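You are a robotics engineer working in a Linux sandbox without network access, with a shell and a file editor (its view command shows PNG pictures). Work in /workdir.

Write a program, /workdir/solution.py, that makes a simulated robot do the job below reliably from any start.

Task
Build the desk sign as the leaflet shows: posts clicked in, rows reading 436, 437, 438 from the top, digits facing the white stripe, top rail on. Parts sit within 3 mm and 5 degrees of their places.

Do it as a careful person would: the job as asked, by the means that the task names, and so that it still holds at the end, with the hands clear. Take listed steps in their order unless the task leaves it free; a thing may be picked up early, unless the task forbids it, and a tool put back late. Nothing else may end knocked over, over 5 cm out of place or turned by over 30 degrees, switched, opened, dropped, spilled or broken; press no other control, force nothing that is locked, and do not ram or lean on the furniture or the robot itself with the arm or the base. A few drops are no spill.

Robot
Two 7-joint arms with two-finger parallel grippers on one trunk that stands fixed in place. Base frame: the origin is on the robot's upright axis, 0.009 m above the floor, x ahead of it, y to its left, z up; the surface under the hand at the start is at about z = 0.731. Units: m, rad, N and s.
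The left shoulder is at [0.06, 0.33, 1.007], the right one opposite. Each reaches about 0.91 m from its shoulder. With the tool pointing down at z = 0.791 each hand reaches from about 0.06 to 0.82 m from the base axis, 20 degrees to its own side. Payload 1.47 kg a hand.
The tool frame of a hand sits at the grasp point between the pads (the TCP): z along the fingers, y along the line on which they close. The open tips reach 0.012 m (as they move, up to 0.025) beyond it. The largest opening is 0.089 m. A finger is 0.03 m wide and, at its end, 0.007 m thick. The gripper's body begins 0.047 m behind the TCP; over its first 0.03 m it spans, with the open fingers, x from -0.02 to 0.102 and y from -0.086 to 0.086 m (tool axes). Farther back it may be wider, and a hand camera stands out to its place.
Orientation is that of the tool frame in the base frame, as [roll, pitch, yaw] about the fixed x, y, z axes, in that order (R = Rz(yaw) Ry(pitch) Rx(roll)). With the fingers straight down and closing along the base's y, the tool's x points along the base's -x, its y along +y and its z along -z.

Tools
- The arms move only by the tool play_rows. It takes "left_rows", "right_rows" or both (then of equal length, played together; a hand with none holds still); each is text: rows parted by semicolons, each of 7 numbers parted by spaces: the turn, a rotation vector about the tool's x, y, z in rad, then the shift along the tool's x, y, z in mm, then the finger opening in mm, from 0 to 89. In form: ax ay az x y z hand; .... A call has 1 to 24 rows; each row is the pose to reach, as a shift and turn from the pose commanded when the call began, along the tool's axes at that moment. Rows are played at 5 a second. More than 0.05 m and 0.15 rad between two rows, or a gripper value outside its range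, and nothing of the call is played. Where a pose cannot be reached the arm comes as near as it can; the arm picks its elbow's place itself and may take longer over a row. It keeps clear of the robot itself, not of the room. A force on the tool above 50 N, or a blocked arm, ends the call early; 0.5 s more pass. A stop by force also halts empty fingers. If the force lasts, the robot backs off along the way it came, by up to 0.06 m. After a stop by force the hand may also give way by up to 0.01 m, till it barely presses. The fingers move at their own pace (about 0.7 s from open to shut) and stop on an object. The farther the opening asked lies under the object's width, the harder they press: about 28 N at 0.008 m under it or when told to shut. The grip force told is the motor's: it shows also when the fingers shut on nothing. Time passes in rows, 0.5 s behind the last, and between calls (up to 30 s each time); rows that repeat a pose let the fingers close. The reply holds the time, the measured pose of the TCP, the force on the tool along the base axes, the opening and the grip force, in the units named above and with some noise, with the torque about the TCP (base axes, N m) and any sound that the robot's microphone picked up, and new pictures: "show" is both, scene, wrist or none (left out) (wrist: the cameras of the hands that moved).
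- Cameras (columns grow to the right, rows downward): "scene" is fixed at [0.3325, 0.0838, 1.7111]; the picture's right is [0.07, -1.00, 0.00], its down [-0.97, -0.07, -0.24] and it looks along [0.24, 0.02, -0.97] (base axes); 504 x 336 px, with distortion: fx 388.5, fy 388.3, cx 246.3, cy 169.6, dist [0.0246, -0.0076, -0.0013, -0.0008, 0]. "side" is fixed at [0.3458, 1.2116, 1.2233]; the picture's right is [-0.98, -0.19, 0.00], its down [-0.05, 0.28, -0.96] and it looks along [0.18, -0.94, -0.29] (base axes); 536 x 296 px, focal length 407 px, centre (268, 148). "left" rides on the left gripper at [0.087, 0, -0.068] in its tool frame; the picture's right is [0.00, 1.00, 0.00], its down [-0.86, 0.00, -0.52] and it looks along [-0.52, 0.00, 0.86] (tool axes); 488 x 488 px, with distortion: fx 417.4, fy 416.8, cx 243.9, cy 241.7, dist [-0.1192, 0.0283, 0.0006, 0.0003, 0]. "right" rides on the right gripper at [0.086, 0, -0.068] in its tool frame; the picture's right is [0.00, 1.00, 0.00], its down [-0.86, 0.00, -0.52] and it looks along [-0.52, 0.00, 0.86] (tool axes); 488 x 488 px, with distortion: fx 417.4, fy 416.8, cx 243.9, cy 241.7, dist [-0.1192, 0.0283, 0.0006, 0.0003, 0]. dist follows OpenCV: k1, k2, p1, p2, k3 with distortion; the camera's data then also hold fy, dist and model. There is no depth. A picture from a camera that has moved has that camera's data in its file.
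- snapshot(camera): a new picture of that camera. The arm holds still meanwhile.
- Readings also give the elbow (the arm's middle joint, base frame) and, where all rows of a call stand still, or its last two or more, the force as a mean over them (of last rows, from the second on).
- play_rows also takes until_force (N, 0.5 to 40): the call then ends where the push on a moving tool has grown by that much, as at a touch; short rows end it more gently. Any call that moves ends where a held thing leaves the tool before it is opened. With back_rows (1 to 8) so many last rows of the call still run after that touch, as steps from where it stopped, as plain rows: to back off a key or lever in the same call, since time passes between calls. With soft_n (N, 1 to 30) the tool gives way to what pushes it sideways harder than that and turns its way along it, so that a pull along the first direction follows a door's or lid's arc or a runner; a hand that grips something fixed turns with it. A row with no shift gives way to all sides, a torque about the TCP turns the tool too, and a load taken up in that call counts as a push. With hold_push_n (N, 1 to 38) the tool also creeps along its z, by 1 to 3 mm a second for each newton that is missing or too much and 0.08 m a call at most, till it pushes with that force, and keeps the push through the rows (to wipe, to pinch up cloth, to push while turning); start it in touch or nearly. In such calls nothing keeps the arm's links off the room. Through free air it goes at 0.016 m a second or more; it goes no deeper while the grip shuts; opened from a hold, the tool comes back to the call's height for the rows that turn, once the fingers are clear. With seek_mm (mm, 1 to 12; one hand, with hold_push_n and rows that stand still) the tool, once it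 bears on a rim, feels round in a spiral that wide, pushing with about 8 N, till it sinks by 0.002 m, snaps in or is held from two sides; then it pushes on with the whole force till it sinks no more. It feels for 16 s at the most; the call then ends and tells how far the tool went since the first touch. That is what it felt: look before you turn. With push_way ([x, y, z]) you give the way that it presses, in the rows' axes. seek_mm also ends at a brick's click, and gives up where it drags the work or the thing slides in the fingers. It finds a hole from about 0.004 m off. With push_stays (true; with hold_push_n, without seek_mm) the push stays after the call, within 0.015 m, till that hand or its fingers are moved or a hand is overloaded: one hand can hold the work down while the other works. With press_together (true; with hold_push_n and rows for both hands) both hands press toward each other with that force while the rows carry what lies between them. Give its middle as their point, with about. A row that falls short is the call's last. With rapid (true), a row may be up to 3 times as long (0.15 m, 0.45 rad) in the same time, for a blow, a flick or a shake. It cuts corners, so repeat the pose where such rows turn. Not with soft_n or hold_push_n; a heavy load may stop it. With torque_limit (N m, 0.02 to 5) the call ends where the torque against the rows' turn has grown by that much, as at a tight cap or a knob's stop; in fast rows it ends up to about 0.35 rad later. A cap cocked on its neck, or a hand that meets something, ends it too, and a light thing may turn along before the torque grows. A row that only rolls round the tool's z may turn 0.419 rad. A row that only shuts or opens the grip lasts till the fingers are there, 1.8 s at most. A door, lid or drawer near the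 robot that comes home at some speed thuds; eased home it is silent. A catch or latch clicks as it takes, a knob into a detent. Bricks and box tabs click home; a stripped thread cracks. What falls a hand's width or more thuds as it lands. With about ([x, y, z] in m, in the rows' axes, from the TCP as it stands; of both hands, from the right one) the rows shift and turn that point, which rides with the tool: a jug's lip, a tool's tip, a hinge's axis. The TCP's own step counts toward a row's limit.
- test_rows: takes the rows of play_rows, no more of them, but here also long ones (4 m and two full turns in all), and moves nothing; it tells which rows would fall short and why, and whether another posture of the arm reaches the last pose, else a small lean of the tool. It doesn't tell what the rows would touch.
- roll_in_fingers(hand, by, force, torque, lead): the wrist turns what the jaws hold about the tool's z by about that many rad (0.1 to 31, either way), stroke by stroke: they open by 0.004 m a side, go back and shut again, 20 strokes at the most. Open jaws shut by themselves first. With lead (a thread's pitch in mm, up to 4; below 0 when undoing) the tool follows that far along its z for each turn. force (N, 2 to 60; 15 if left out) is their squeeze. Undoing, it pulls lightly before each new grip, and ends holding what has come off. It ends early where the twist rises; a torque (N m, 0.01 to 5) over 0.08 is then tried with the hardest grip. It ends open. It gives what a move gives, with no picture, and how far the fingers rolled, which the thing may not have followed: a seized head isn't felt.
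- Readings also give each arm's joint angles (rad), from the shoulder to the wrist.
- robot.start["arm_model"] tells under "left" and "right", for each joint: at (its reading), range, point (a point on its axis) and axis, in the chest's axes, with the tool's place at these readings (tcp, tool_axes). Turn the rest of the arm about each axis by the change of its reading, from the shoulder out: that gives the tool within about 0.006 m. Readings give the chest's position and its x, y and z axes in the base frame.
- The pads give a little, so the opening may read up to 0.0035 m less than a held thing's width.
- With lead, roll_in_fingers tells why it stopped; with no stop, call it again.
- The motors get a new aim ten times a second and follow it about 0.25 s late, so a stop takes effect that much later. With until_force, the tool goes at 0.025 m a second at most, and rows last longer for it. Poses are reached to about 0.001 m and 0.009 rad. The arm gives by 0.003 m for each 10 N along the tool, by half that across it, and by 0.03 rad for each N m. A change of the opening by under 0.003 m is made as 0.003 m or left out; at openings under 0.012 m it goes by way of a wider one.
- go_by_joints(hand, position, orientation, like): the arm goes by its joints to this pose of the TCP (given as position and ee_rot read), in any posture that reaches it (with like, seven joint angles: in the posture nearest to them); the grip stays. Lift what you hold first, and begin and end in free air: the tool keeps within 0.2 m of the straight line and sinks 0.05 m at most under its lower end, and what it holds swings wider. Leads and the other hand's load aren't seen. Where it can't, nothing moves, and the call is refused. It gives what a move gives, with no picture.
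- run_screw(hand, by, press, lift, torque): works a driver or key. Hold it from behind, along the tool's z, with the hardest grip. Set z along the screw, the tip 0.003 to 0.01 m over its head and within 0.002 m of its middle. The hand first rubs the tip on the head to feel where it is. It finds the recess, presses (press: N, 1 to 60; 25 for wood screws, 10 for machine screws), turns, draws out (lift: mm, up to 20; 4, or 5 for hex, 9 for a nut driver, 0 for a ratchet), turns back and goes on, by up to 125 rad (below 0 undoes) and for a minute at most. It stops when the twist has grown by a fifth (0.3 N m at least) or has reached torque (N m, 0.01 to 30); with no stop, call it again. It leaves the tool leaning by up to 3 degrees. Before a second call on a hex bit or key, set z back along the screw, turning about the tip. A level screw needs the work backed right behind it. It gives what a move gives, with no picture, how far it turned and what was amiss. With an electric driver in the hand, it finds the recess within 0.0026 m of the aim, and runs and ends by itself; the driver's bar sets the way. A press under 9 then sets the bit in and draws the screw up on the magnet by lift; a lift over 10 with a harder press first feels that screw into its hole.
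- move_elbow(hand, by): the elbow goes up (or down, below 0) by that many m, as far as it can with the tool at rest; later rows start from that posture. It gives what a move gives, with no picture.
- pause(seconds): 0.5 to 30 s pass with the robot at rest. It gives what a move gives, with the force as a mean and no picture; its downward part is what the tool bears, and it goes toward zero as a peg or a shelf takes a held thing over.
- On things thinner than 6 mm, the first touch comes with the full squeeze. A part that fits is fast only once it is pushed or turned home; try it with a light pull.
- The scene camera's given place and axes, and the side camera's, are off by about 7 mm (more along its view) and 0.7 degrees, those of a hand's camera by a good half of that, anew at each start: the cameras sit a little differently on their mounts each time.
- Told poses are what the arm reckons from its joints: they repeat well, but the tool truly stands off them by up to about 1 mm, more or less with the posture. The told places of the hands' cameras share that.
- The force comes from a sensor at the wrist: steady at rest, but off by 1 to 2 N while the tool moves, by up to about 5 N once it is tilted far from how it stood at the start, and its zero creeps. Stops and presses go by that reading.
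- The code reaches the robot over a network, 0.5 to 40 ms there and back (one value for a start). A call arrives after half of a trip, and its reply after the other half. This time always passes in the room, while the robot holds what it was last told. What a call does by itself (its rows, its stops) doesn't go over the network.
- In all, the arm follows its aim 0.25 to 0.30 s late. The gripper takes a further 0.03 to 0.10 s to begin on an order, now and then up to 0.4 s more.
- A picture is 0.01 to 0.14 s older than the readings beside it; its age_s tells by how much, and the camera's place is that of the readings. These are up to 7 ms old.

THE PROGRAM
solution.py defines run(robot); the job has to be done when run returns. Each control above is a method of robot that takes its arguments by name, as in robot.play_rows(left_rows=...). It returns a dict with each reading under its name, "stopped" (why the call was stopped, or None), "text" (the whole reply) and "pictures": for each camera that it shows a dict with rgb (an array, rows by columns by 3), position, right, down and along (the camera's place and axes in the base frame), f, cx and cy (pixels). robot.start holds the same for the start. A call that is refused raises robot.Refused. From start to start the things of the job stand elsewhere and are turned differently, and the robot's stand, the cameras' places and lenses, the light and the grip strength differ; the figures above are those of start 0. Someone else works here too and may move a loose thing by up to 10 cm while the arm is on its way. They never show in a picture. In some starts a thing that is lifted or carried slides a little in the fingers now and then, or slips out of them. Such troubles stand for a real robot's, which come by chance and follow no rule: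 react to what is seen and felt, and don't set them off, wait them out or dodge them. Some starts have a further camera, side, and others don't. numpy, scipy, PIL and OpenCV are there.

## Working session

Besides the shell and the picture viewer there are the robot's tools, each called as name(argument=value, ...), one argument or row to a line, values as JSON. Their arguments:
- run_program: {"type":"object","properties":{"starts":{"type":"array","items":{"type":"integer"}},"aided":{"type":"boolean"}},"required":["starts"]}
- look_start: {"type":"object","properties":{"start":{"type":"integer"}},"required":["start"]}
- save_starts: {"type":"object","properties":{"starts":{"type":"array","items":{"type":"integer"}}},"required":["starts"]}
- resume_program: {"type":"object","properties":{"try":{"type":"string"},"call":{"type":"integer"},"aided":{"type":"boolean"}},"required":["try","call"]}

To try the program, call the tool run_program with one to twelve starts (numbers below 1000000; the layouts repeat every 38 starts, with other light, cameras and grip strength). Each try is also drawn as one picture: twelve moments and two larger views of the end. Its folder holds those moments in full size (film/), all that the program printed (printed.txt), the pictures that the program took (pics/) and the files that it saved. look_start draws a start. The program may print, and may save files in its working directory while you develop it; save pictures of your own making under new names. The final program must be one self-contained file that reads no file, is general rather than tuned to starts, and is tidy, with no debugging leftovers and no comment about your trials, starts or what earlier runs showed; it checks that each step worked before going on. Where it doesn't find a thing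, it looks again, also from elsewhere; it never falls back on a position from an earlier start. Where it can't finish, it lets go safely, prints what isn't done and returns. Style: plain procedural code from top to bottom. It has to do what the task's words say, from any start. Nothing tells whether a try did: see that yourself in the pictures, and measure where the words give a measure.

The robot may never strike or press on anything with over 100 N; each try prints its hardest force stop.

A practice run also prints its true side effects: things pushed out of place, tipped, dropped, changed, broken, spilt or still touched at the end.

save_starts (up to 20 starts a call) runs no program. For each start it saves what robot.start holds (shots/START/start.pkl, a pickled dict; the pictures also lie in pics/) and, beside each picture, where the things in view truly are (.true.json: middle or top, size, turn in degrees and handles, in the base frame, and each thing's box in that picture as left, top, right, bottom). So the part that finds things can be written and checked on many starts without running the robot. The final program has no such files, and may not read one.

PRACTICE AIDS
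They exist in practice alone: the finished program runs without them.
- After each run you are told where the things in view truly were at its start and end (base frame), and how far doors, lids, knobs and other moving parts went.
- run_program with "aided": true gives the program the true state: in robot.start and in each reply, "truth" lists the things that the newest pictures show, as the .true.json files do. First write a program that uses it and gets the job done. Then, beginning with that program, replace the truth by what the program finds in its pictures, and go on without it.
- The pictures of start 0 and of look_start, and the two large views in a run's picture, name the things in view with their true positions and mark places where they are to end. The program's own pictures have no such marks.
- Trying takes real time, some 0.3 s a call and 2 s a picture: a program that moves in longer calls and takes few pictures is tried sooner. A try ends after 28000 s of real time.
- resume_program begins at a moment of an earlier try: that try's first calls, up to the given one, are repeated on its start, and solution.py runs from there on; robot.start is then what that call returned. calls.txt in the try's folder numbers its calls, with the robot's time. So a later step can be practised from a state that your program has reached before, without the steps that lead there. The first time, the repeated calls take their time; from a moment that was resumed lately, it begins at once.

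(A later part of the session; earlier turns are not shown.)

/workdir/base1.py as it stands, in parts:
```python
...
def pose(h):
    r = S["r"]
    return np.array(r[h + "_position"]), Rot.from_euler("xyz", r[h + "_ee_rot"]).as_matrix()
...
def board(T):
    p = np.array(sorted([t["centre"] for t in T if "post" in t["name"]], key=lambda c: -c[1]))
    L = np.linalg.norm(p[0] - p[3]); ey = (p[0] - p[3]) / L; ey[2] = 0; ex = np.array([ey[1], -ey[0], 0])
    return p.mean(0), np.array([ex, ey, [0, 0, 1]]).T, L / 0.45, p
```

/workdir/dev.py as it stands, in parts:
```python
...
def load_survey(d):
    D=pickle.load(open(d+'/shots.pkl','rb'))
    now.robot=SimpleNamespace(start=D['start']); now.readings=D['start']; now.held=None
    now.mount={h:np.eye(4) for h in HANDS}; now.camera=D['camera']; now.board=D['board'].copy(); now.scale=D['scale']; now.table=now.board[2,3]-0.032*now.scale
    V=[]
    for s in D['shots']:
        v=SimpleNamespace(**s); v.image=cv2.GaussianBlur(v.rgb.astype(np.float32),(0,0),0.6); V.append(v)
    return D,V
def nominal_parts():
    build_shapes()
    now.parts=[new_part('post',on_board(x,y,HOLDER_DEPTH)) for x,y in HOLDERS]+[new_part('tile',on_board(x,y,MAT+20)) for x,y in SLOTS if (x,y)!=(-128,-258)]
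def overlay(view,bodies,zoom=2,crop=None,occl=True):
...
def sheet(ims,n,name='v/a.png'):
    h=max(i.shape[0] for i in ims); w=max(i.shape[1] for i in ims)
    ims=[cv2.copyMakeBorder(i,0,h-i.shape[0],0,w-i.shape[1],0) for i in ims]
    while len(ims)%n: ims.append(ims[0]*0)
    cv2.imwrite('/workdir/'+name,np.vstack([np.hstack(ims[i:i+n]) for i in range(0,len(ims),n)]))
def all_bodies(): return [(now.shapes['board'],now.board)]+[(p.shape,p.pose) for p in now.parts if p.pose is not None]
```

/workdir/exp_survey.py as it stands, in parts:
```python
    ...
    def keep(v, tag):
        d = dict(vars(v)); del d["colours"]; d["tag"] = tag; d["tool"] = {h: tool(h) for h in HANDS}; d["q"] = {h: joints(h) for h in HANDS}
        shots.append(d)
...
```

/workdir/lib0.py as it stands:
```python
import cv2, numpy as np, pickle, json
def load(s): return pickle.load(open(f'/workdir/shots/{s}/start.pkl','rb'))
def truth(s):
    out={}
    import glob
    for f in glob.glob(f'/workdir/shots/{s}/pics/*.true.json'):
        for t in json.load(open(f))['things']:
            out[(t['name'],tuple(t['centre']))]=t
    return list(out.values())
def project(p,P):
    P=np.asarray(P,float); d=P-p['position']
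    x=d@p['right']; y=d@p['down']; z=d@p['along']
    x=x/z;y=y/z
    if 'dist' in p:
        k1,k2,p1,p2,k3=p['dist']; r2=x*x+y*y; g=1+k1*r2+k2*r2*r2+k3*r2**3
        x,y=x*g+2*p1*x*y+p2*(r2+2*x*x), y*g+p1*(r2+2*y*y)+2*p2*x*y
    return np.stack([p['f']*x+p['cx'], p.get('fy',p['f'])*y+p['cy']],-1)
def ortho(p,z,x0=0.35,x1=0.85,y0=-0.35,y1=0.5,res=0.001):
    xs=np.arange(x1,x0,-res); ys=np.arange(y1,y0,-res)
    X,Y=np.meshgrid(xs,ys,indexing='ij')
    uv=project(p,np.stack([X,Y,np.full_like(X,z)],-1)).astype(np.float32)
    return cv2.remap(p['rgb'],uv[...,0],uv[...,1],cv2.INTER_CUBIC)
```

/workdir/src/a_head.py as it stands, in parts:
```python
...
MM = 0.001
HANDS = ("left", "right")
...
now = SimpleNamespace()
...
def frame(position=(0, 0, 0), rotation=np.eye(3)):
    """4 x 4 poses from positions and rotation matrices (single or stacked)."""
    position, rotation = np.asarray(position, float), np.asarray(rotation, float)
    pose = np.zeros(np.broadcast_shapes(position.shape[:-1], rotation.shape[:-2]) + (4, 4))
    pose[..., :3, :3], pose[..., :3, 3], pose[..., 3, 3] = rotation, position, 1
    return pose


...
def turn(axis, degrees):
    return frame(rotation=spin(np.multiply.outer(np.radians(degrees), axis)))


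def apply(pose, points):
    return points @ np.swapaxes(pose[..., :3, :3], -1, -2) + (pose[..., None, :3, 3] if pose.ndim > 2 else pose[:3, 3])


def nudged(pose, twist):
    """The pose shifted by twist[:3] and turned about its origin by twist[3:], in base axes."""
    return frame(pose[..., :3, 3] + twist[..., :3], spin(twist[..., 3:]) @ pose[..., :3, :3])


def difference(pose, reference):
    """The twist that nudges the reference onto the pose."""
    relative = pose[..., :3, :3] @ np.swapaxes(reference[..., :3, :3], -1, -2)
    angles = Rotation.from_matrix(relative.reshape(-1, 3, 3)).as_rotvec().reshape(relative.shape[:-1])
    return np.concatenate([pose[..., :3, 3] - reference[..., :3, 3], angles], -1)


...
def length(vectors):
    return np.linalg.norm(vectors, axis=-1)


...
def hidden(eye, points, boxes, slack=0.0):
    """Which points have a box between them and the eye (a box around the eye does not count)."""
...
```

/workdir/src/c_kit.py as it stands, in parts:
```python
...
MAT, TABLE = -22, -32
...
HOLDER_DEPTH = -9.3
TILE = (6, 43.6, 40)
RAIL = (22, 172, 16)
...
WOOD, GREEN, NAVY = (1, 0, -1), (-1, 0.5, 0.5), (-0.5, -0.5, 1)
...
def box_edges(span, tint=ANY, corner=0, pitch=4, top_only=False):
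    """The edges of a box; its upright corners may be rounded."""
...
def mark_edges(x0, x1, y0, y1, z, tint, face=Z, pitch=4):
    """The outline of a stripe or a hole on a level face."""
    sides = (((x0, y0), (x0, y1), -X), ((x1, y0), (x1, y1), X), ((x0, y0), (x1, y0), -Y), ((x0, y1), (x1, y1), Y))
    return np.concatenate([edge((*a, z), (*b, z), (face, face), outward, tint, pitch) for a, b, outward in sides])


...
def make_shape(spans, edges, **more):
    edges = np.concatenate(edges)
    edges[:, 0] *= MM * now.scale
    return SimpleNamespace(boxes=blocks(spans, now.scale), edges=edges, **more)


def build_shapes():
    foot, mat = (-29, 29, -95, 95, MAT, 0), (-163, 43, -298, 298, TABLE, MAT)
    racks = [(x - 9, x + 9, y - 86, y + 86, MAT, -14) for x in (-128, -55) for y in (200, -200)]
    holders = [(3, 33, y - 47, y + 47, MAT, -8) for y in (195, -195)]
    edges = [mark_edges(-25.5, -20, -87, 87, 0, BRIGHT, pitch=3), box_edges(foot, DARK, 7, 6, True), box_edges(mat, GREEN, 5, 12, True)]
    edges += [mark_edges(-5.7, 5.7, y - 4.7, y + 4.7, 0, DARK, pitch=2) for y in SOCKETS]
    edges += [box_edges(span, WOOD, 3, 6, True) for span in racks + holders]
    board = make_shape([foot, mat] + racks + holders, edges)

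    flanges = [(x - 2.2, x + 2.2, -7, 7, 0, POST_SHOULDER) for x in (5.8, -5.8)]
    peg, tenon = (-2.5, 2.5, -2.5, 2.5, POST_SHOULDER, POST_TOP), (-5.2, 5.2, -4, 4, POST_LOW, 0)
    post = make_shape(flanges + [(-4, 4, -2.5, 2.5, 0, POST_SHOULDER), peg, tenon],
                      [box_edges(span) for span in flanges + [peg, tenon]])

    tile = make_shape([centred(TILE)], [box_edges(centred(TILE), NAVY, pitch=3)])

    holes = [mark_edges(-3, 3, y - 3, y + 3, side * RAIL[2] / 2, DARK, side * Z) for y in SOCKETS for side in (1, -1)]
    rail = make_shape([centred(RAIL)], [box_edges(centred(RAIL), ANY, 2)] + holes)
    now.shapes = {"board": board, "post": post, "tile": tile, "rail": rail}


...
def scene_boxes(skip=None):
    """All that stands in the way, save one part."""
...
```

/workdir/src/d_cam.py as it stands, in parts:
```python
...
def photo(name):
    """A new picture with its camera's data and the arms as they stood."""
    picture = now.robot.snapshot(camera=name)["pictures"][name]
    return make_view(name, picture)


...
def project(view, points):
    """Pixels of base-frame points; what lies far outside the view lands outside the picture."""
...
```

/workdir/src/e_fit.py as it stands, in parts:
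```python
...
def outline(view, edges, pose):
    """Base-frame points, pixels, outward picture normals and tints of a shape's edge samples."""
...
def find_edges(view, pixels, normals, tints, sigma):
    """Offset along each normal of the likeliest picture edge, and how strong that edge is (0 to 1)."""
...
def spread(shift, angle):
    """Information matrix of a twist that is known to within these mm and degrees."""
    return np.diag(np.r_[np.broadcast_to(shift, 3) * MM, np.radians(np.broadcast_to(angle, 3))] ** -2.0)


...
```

View /workdir/v/a.png

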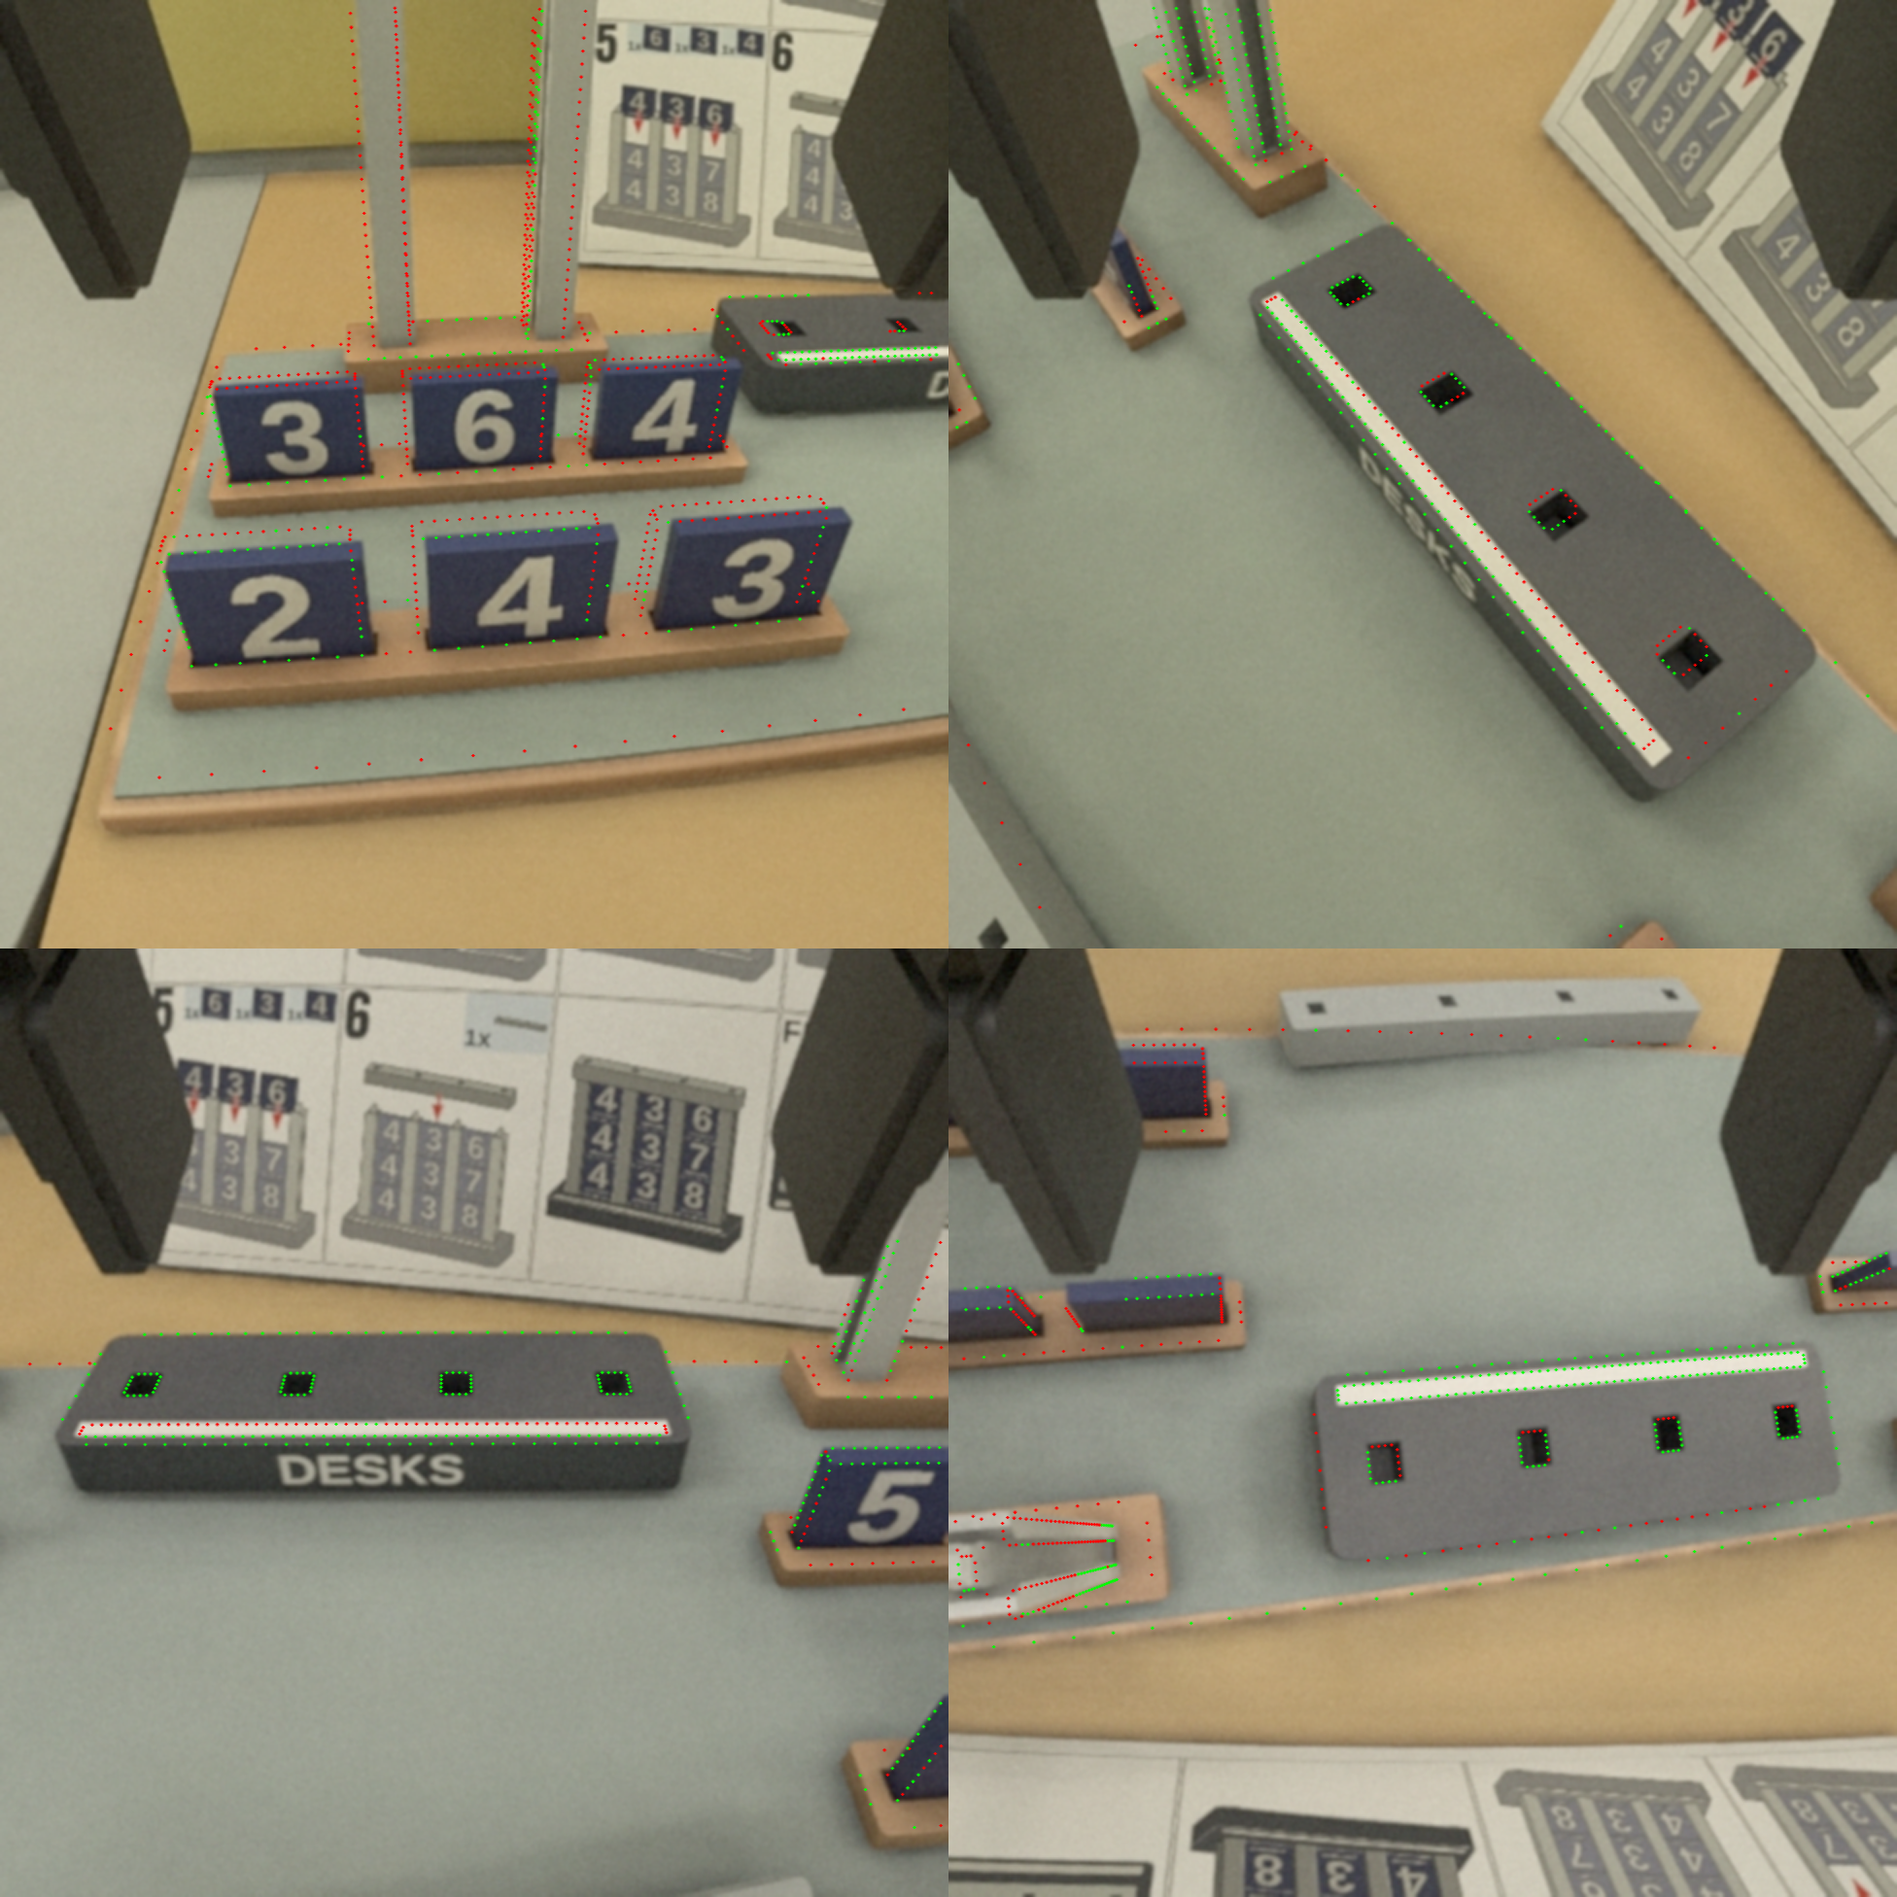

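```bash
cd /workdir; cat > t3.py <<'E'
exec(open('dev.py').read())
from scipy.optimize import least_squares
P=dict(fx=29,fy=95,sx0=-25.5,sx1=-20,sy=87,hx=5.7,hy=4.7,mx0=-166,mx1=44,my=297,mz=-22,rx0=-128,rx1=-55,rw=9,ry0=114,ry1=286,rz=-14,ox=18,ow=13,oy0=148,oy1=242,oz=-8,
       tz=18,tw=21.8,tt=3,pw=7,px=8,pin=3.6,pz=113.7,hx0=18)
keys=list(P)
def model(p):
    E=[mark_edges(p['sx0'],p['sx1'],-p['sy'],p['sy'],0,BRIGHT,pitch=3.01)]
    def be(span,tint,corner,top=True,n=12):
        # fixed counts
        global edge
        return box_edges(span,tint,corner,1,top)
    E+= [box_edges((-p['fx'],p['fx'],-p['fy'],p['fy'],-22,0),DARK,7,6,True),box_edges((p['mx0'],p['mx1'],-p['my'],p['my'],-32,p['mz']),GREEN,5,12,True)]
    E+=[mark_edges(-p['hx'],p['hx'],y-p['hy'],y+p['hy'],0,DARK) for y in SOCKETS]
    for s in(1,-1):
        for x in(p['rx0'],p['rx1']):
            E+=[box_edges((x-p['rw'],x+p['rw'],*sorted((s*p['ry0'],s*p['ry1'])),-22,p['rz']),WOOD,3,6,True)]
            for y in(142,200,258):
                if not(s==-1 and y==258 and x<-100): E+=[box_edges((x-p['tt'],x+p['tt'],s*y-p['tw'],s*y+p['tw'],-22,p['tz']),NAVY)]
        E+=[box_edges((p['ox']-p['ow'],p['ox']+p['ow'],*sorted((s*p['oy0'],s*p['oy1'])),-22,p['oz']),WOOD,3,6,True)]
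        for y in(165,225):
            for k in(1,-1): E+=[box_edges((*sorted((p['hx0']+k*p['pin'],p['hx0']+k*p['px'])),s*y-p['pw'],s*y+p['pw'],-9,p['pz']))]
    return np.concatenate(E)
_edge=edge
def edge(start,end,faces,outward,tint,pitch): return _edge(start,end,faces,outward,tint,length(np.subtract(end,start))/10.5)
views=[]
for d in sys.argv[1:]:
    D,V=load_survey(d); V=V[1:]
    for st in(8,):
        nominal_parts(); r=fit(V,start=st,calibrate=True); now.board,now.scale,now.mount=r.board,r.scale,r.mounts
    nominal_parts(); solids=scene_boxes()
    for v in V: v.board,v.scale,v.solids,v.pose0=now.board,now.scale,solids,v.pose.copy(); views.append(v)
for it,sig in enumerate([5,4,3,3,2,2,1.5,1.5,1,1,1,0.8,0.8]):
    E0=model(P); dE=[(model({**P,k:P[k]+0.01})[:,0]-E0[:,0])/0.01 for k in keys]
    n=len(keys); N=np.eye(n)*0.05; b=np.zeros(n); keep=[]; tot=0;cnt=0
    for v in views:
        E=E0.copy(); E[:,0]*=MM*v.scale
        pts,px,nr,t,u=outline(v,E,v.board)
        u&=~(hidden(v.pose[:3,3],pts,v.solids,-0.0015)|hidden(v.pose[:3,3],pts,v.arms,0.001))
        pts,px,nr=pts[u],px[u],nr[u]; off,s=find_edges(v,px,nr,t[u],sig)
        g=np.stack([((project(v,pts+1e-4*a)-px)*nr).sum(1)/1e-4 for a in np.eye(3)],1)
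        A=np.stack([((d[u]*MM*v.scale)@v.board[:3,:3].T*g).sum(1) for d in dE],1)
        B=-np.c_[g,np.cross(pts-v.pose[:3,3],g)]; w=s/(1+(off/sig)**2)**2/sig**2
        pr=spread(1.5,0.3); BB=np.linalg.inv(B.T@(B*w[:,None])+pr); AB=A.T@(B*w[:,None]); bb=B.T@(w*off)+pr@difference(v.pose0,v.pose)
        N+=A.T@(A*w[:,None])-AB@BB@AB.T; b+=A.T@(w*off)-AB@BB@bb; keep.append((BB,AB,bb)); tot+=(s*(abs(off)<0.7)).sum(); cnt+=len(s)
    x=np.linalg.solve(N,b)
    for k,dx in zip(keys,x): P[k]+=dx
    for v,(BB,AB,bb) in zip(views,keep): v.pose=nudged(v.pose,BB@(bb-AB.T@x))
    if it%4==0: print(it,round(tot/cnt,3),{k:round(float(P[k]),2) for k in keys})
print(np.sqrt(np.diag(np.linalg.inv(N))))
pickle.dump([(v.pose,v.board,v.scale) for v in views],open('v/poses.pkl','wb'))
E
python t3.py runs/011_start{8,25,12}
```

```text
0 0.462 {'fx': 28.97, 'fy': 94.87, 'sx0': -25.62, 'sx1': -19.19, 'sy': 88.12, 'hx': 6.22, 'hy': 5.14, 'mx0': -165.41, 'mx1': 43.53, 'my': 297.01, 'mz': -23.46, 'rx0': -127.82, 'rx1': -54.82, 'rw': 10.24, 'ry0': 113.96, 'ry1': 285.96, 'rz': -14.44, 'ox': 18.24, 'ow': 15.33, 'oy0': 145.7, 'oy1': 244.84, 'oz': -8.22, 'tz': 17.78, 'tw': 22.0, 'tt': 3.05, 'pw': 6.92, 'px': 7.75, 'pin': 3.72, 'pz': 113.24, 'hx0': 18.39}
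4 0.708 {'fx': 28.83, 'fy': 94.7, 'sx0': -25.57, 'sx1': -19.1, 'sy': 88.16, 'hx': 6.26, 'hy': 5.24, 'mx0': -163.83, 'mx1': 43.98, 'my': 296.4, 'mz': -26.24, 'rx0': -127.78, 'rx1': -54.77, 'rw': 11.0, 'ry0': 113.99, 'ry1': 285.98, 'rz': -14.48, 'ox': 18.28, 'ow': 16.03, 'oy0': 144.96, 'oy1': 245.12, 'oz': -7.88, 'tz': 17.67, 'tw': 22.06, 'tt': 2.99, 'pw': 6.92, 'px': 7.73, 'pin': 3.7, 'pz': 112.81, 'hx0': 18.57}
8 0.733 {'fx': 28.87, 'fy': 94.68, 'sx0': -25.55, 'sx1': -19.08, 'sy': 88.16, 'hx': 6.25, 'hy': 5.25, 'mx0': -163.66, 'mx1': 43.93, 'my': 296.39, 'mz': -26.53, 'rx0': -127.8, 'rx1': -54.78, 'rw': 11.01, 'ry0': 114.0, 'ry1': 285.98, 'rz': -14.4, 'ox': 18.23, 'ow': 16.02, 'oy0': 144.96, 'oy1': 245.11, 'oz': -7.72, 'tz': 17.77, 'tw': 21.99, 'tt': 2.97, 'pw': 6.9, 'px': 7.79, 'pin': 3.68, 'pz': 112.87, 'hx0': 18.51}
12 0.739 {'fx': 28.88, 'fy': 94.71, 'sx0': -25.55, 'sx1': -19.09, 'sy': 88.18, 'hx': 6.25, 'hy': 5.26, 'mx0': -163.64, 'mx1': 43.94, 'my': 296.37, 'mz': -26.53, 'rx0': -127.85, 'rx1': -54.82, 'rw': 11.0, 'ry0': 114.02, 'ry1': 285.96, 'rz': -14.35, 'ox': 18.16, 'ow': 16.03, 'oy0': 144.96, 'oy1': 245.09, 'oz': -7.54, 'tz': 17.82, 'tw': 21.95, 'tt': 2.96, 'pw': 6.9, 'px': 7.84, 'pin': 3.64, 'pz': 112.98, 'hx0': 18.42}
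[0.04 0.03 0.04 0.04 0.03 0.01 0.01 0.08 0.11 4.47 0.16 0.03 0.03 0.03 0.02 0.05 0.05 0.05 0.04 0.04 0.06 0.06 0.04 0.01 0.01 0.01 0.02 0.02 0.05 0.03]
```

```bash
cd /workdir; python - <<'E'
s=open('src/c_kit.py').read()
s=s.replace("(-163, 43, -298, 298, TABLE, MAT)","(-165, 45, -300, 300, TABLE, MAT)").replace("(x - 9, x + 9, y - 86, y + 86, MAT, -14)","(x - 11, x + 11, y - 86, y + 86, MAT, -14.3)")
s=s.replace("(3, 33, y - 47, y + 47, MAT, -8)","(2, 34, y - 50, y + 50, MAT, -7.5)").replace("-25.5, -20, -87, 87","-25.5, -19.1, -88, 88").replace("-5.7, 5.7, y - 4.7, y + 4.7","-6.25, 6.25, y - 5.25, y + 5.25")
s=s.replace(", box_edges(mat, GREEN, 5, 12, True)]","]").replace("TILE = (6, 43.6, 40)","TILE = (6, 44, 40)")
open('src/c_kit.py','w').write(s)
E
cat > t2.py <<'E'
exec(open('dev.py').read())
for d in ('8','25','12'):
    D,V=load_survey('runs/011_start'+d); V=V[1:]
    for st in (8,3):
        nominal_parts(); t=time.time()
        r=fit(V,start=st,calibrate=True)
        now.board,now.scale,now.mount=r.board,r.scale,r.mounts
        print(d,round(time.time()-t,1),difference(r.board,D['board'])*1000,round(r.scale,4),round(D['scale'],4),round(r.board_share,2),[difference(r.mounts[h],np.eye(4))*1000 for h in HANDS])
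    print(r.found[:,0]/r.seen[:,0])
    print(np.array([difference(v.pose,v.told@now.mount[v.name]) for v in V]).std(0)*1000)
nominal_parts()
B=[(SimpleNamespace(boxes=now.shapes['board'].boxes,edges=make_shape([(0,)*6],[box_edges((-165,45,-300,300,-32,-22))]).edges),now.board)]
sheet([overlay(V[2],all_bodies()+B,4,(244,0,488,244)),overlay(V[4],all_bodies()+B,4,(244,244,488,488)),overlay(V[8],all_bodies()+B,4,(0,0,244,244)),overlay(V[11],all_bodies()+B,4,(244,50,488,294))],2)
E
python t2.py
```

```text
8 0.4 [-0.48  0.54 -0.46  0.54  0.41  0.4 ] 0.9817 0.9816 0.89 [array([ 2.39,  0.52, -1.7 , -6.62,  3.27,  0.02]), array([-2.17, -2.98, -4.66,  5.8 ,  1.11,  3.22])]
8 0.3 [-0.5   0.56 -0.48  0.83  0.69  0.25] 0.9817 0.9816 0.89 [array([ 2.39,  0.54, -1.7 , -6.61,  3.29,  0.25]), array([-2.16, -2.97, -4.66,  5.9 ,  1.1 ,  3.48])]
[0.84 0.82 0.92 0.9  0.95 0.87 0.84 0.91 0.92 0.92 0.93 0.95]
[0.2  0.14 0.16 0.56 0.61 0.55]
25 0.4 [-0.66 -0.54 -0.78 -0.91  0.62 -0.34] 0.9725 0.9737 0.92 [array([-2.64, -2.19, -2.  ,  2.28, -4.38, -0.97]), array([-1.32, -2.08,  0.85, -2.6 ,  7.17, -0.48])]
25 0.3 [-0.67 -0.57 -0.8  -1.37  0.99 -0.05] 0.9726 0.9737 0.92 [array([-2.71, -2.15, -1.99,  2.46, -4.2 , -1.39]), array([-1.33, -2.03,  0.84, -2.55,  7.14, -0.91])]
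[0.88 0.89 0.92 0.98 0.98 0.96 0.9  0.9  0.92 0.99 0.98 0.83]
[0.16 0.15 0.24 0.36 0.57 0.5 ]
12 0.4 [-0.32  0.72  2.03  1.51  0.78  0.43] 1.0534 1.0503 0.8 [array([ 1.96, -0.45,  3.24, -6.49,  7.97, -0.92]), array([ 0.92, -0.31, -5.23, -0.3 ,  0.42, -0.8 ])]
12 0.3 [-0.41  1.    1.56  1.59  0.95  1.51] 1.0538 1.0503 0.82 [array([ 5.17,  1.  ,  4.71, -4.2 ,  2.07, -1.38]), array([ 0.82, -0.52, -5.07, -0.17,  0.79, -1.64])]
[0.88 0.88 0.54 0.23 0.85 0.95 0.82 0.87 0.91 0.98 0.95 0.88]
[0.64 0.24 0.3  0.97 1.58 0.69]
```

View /workdir/v/a.png

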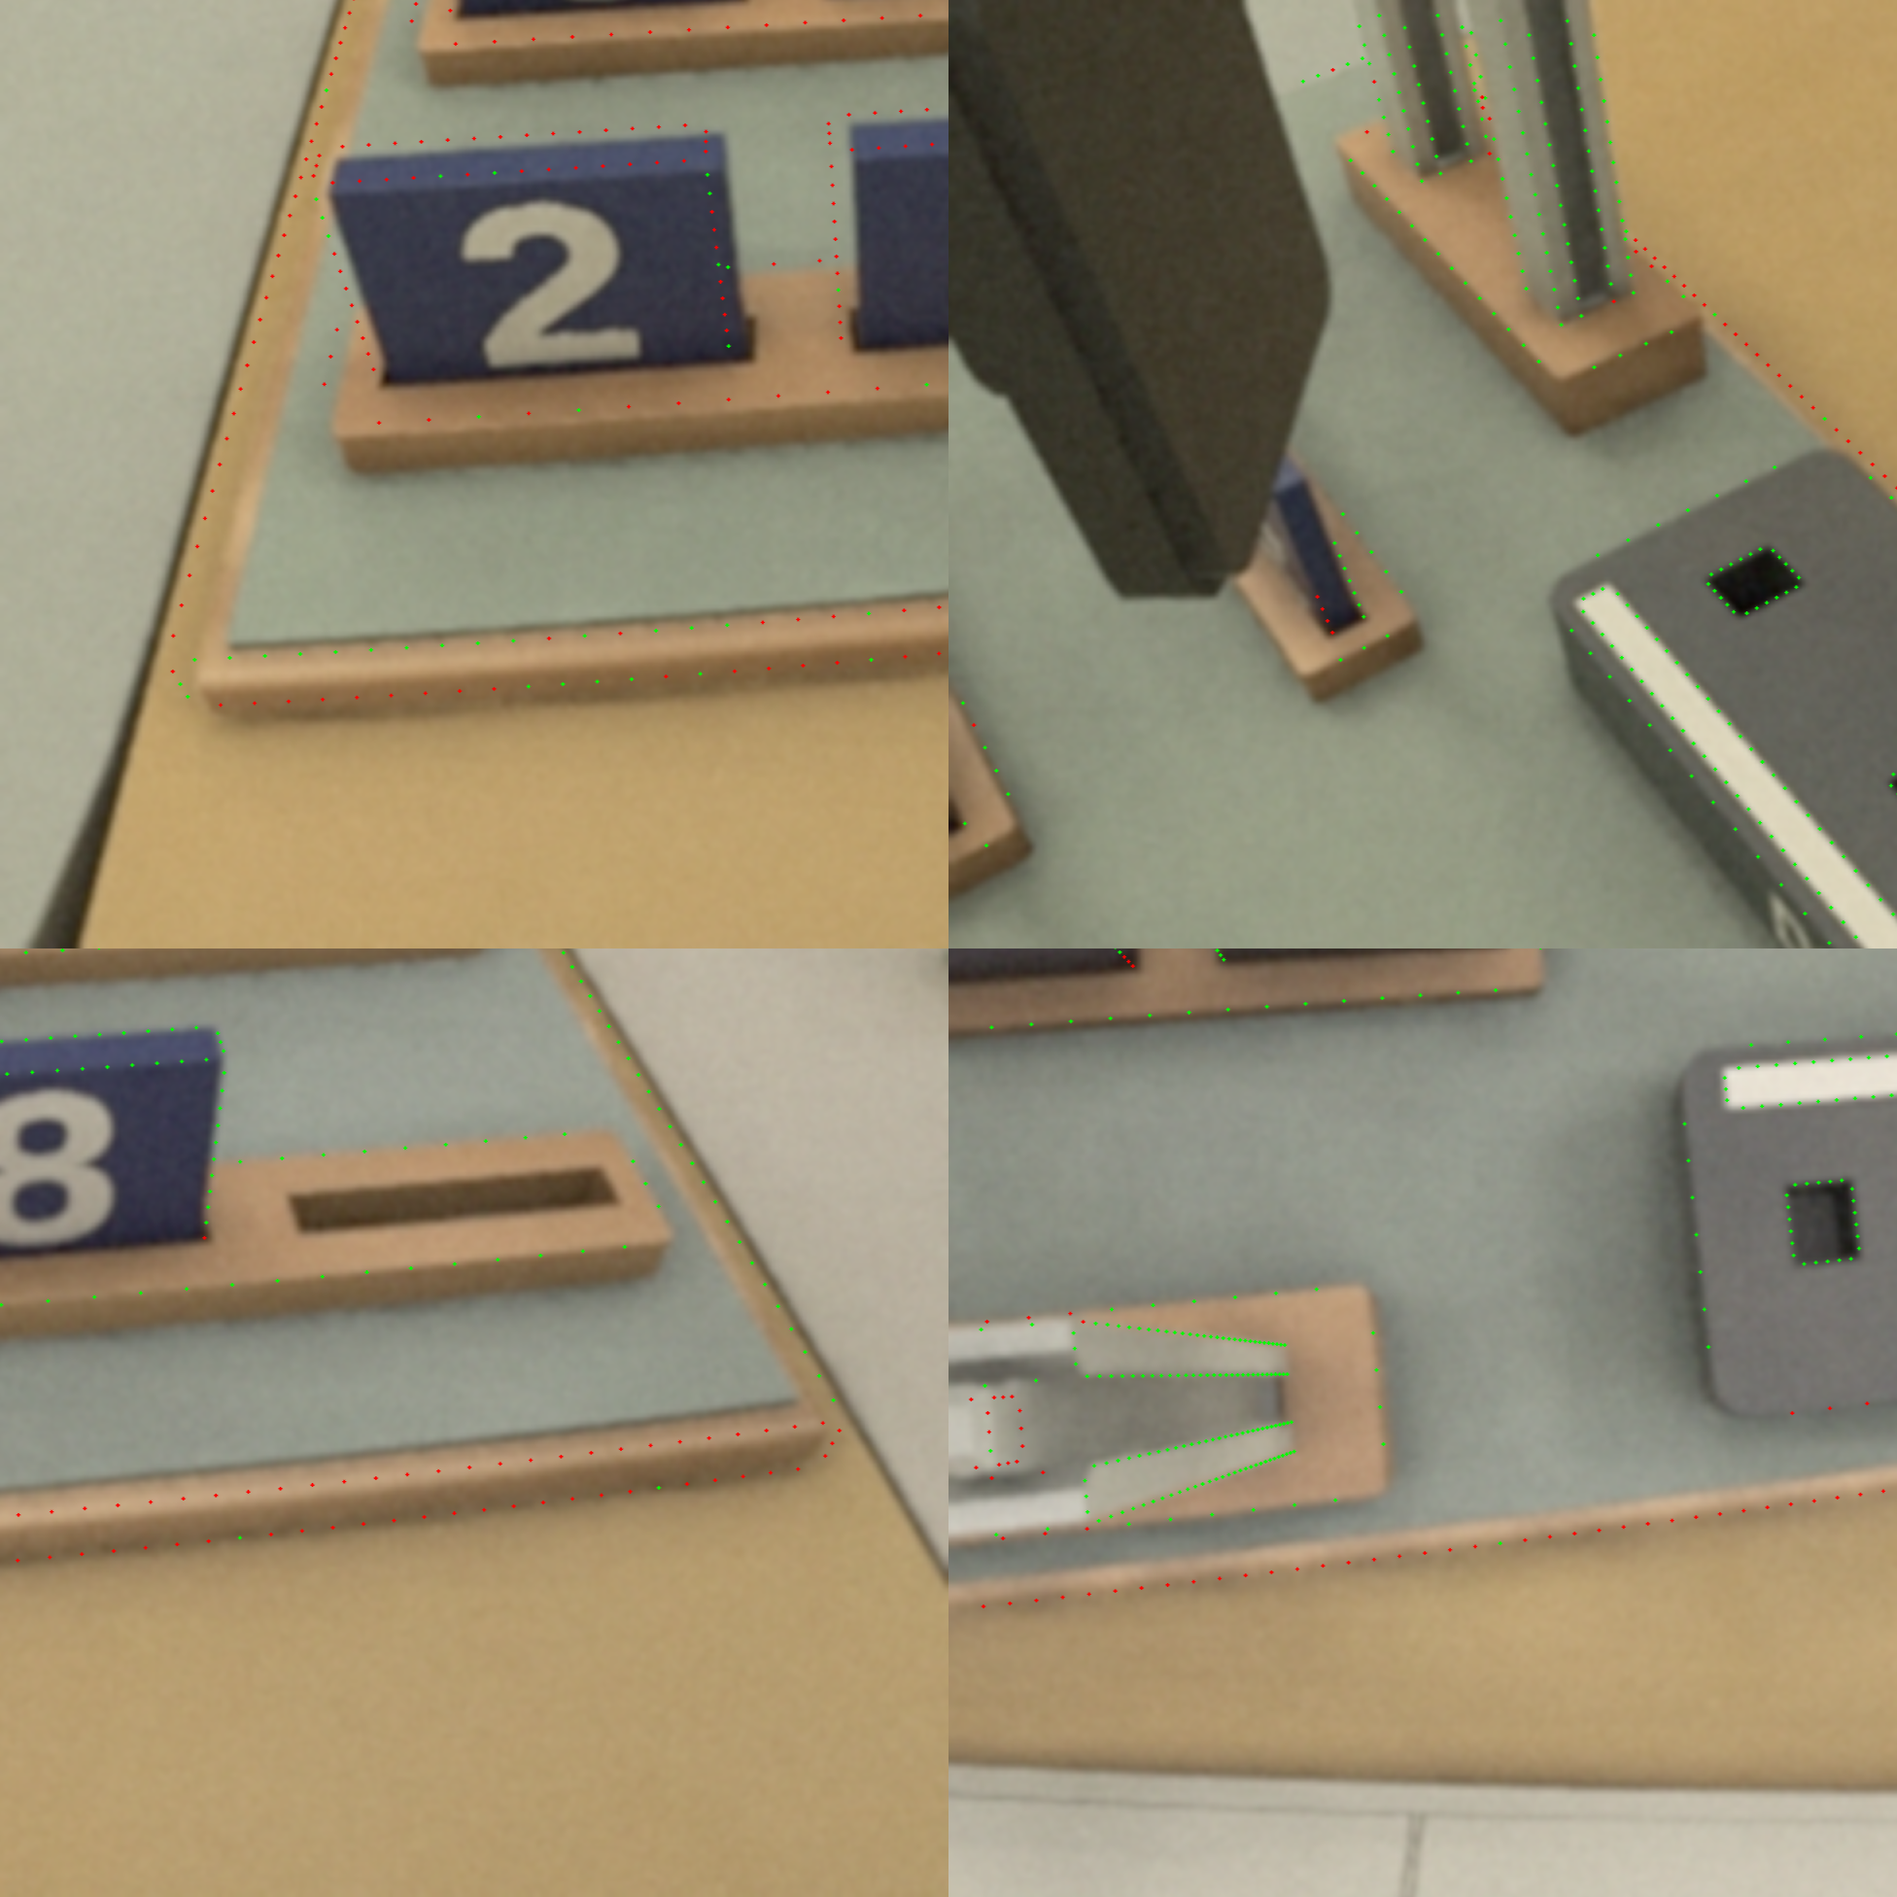

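```bash
cd /workdir; cat > t4.py <<'E'
# measure the leaflet from scene + hand views by hand-made ortho pictures
exec(open('dev.py').read())
ims=[]
for d in ('8','25','12'):
    D,V=load_survey('runs/011_start'+d)
    ims+=[cv2.resize(V[0].rgb[...,::-1],None,fx=1.3,fy=1.3)]
    print(now.scale,now.board[:3,3])
from lib0 import load
for s in range(38):
    st=load(s)
    if 'side' in st['pictures'] and len(ims)<12: ims.append(cv2.resize(st['pictures']['side']['rgb'][...,::-1],None,fx=1.22,fy=1.22)); cv2.putText(ims[-1],str(s),(5,30),0,1,(0,255,255),2)
sheet(ims,3)
E
python t4.py
```

```text
0.981613687811435 [ 0.7  -0.01  0.78]
0.9736985616138543 [0.68 0.1  0.77]
1.0503379820530199 [0.64 0.06 0.77]
```

View /workdir/v/a.png

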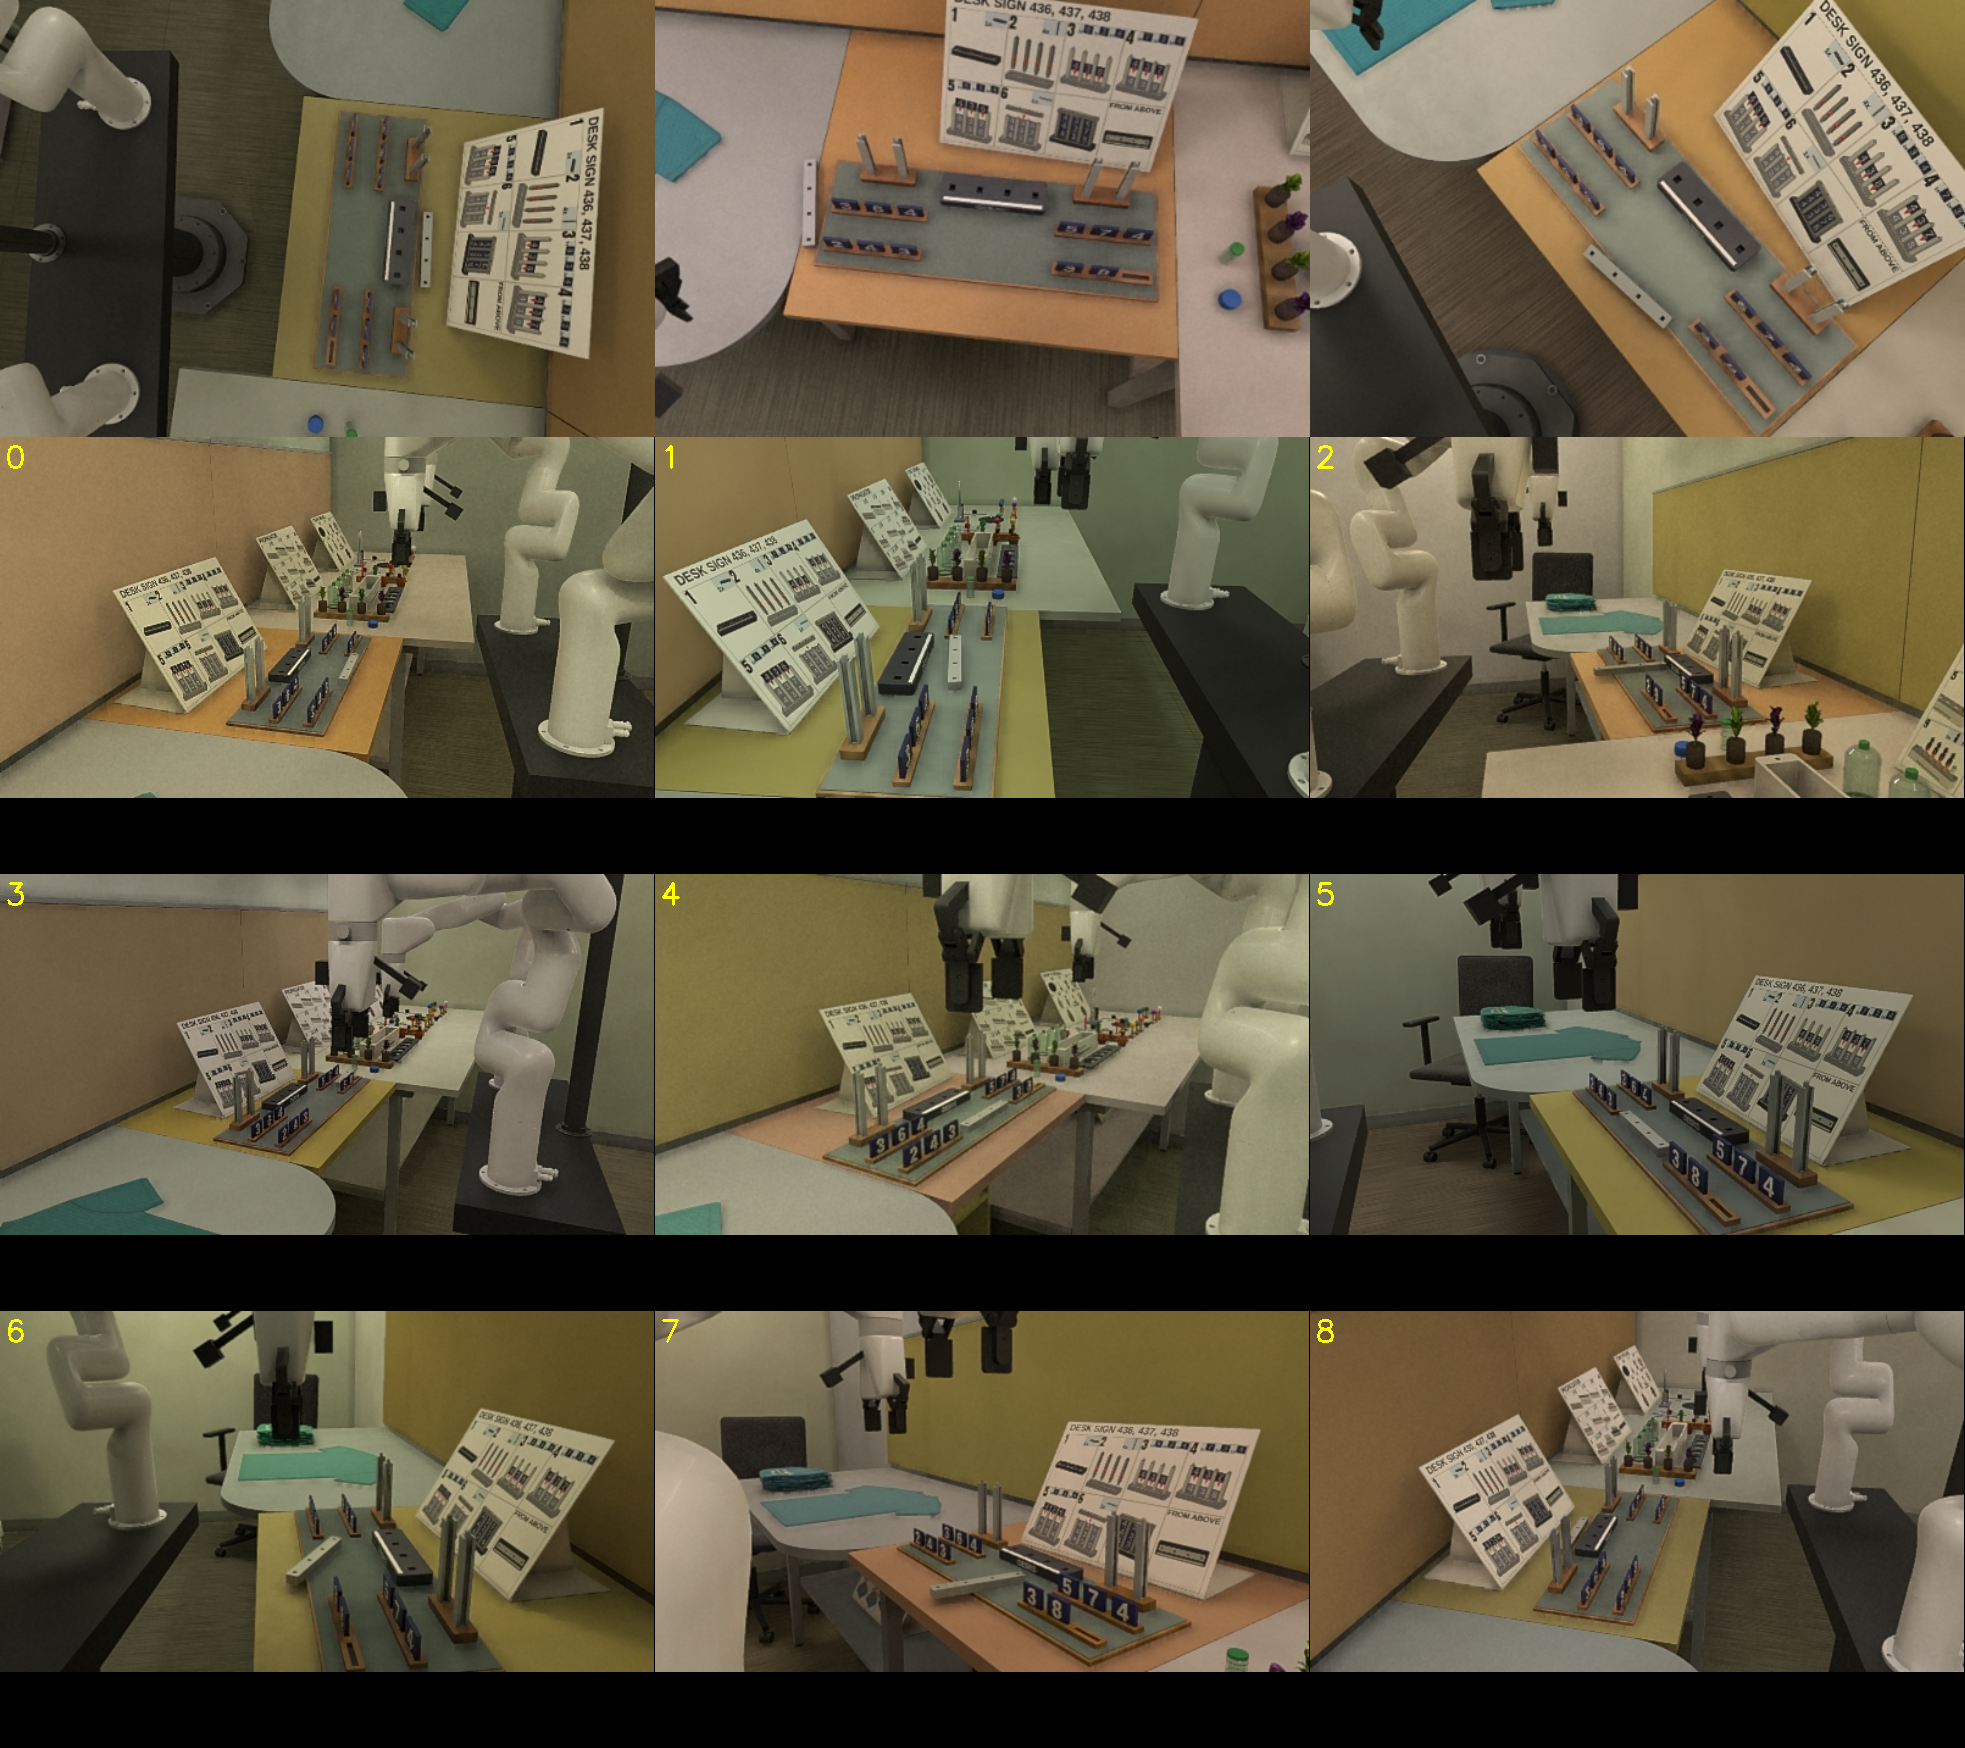

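```bash
cd /workdir; cat > t4.py <<'E'
exec(open('dev.py').read())
from scipy.optimize import least_squares
for d,px in (('8',[(463,143),(447,325),(603,108),(589,358)]),('25',[(940-655,142),(1149-655,172),None,(1198-655,18)]),('12',[(1714-1310,116),(1841-1310,303),None,None])):
    D,V=load_survey('runs/011_start'+d); v=V[0]
    nominal_parts(); r=fit(V[1:],start=8,calibrate=True); now.board,now.scale,now.mount=r.board,r.scale,r.mounts
    nominal_parts(); r=fit(V[:1],start=5); print(r.board_share)
    def res(p):
        T=frame([p[0],p[1],now.table])@turn(Z,p[2])@turn(Y,p[3]); c=apply(T,np.array([[0,p[4]/2,0],[0,-p[4]/2,0],[0,p[4]/2,p[5]],[0,-p[4]/2,p[5]]]))
        return np.concatenate([project(v,a)-np.array(b)/1.3 for a,b in zip(c,px) if b]+[[1e-3*(p[3]-35),1e-1*(p[5]-0.29)]])
    s=least_squares(res,[0.8,0,0,35,0.42,0.29]); print(d,now.scale,np.round(s.x*1000),s.fun)
E
python t4.py
```

```text
0.7821808654679376
8 0.9816664944898833 [  829.    17. -7584. 30470.   417.   299.] [ 0.24  0.   -0.22 -0.1  -0.2   0.    0.18  0.06 -0.    0.  ]
0.8694027878168061
25 0.9725329702284545 [  771.    12. -1481. 30860.   388.   279.] [ 0. -0.  0.  0. -0. -0. -0. -0.]
0.7680558381257234
12 1.0533677119749802 [  760.    13. -3472. 35000.   398.   290.] [ 0. -0.  0.  0.  0.  0.]
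```

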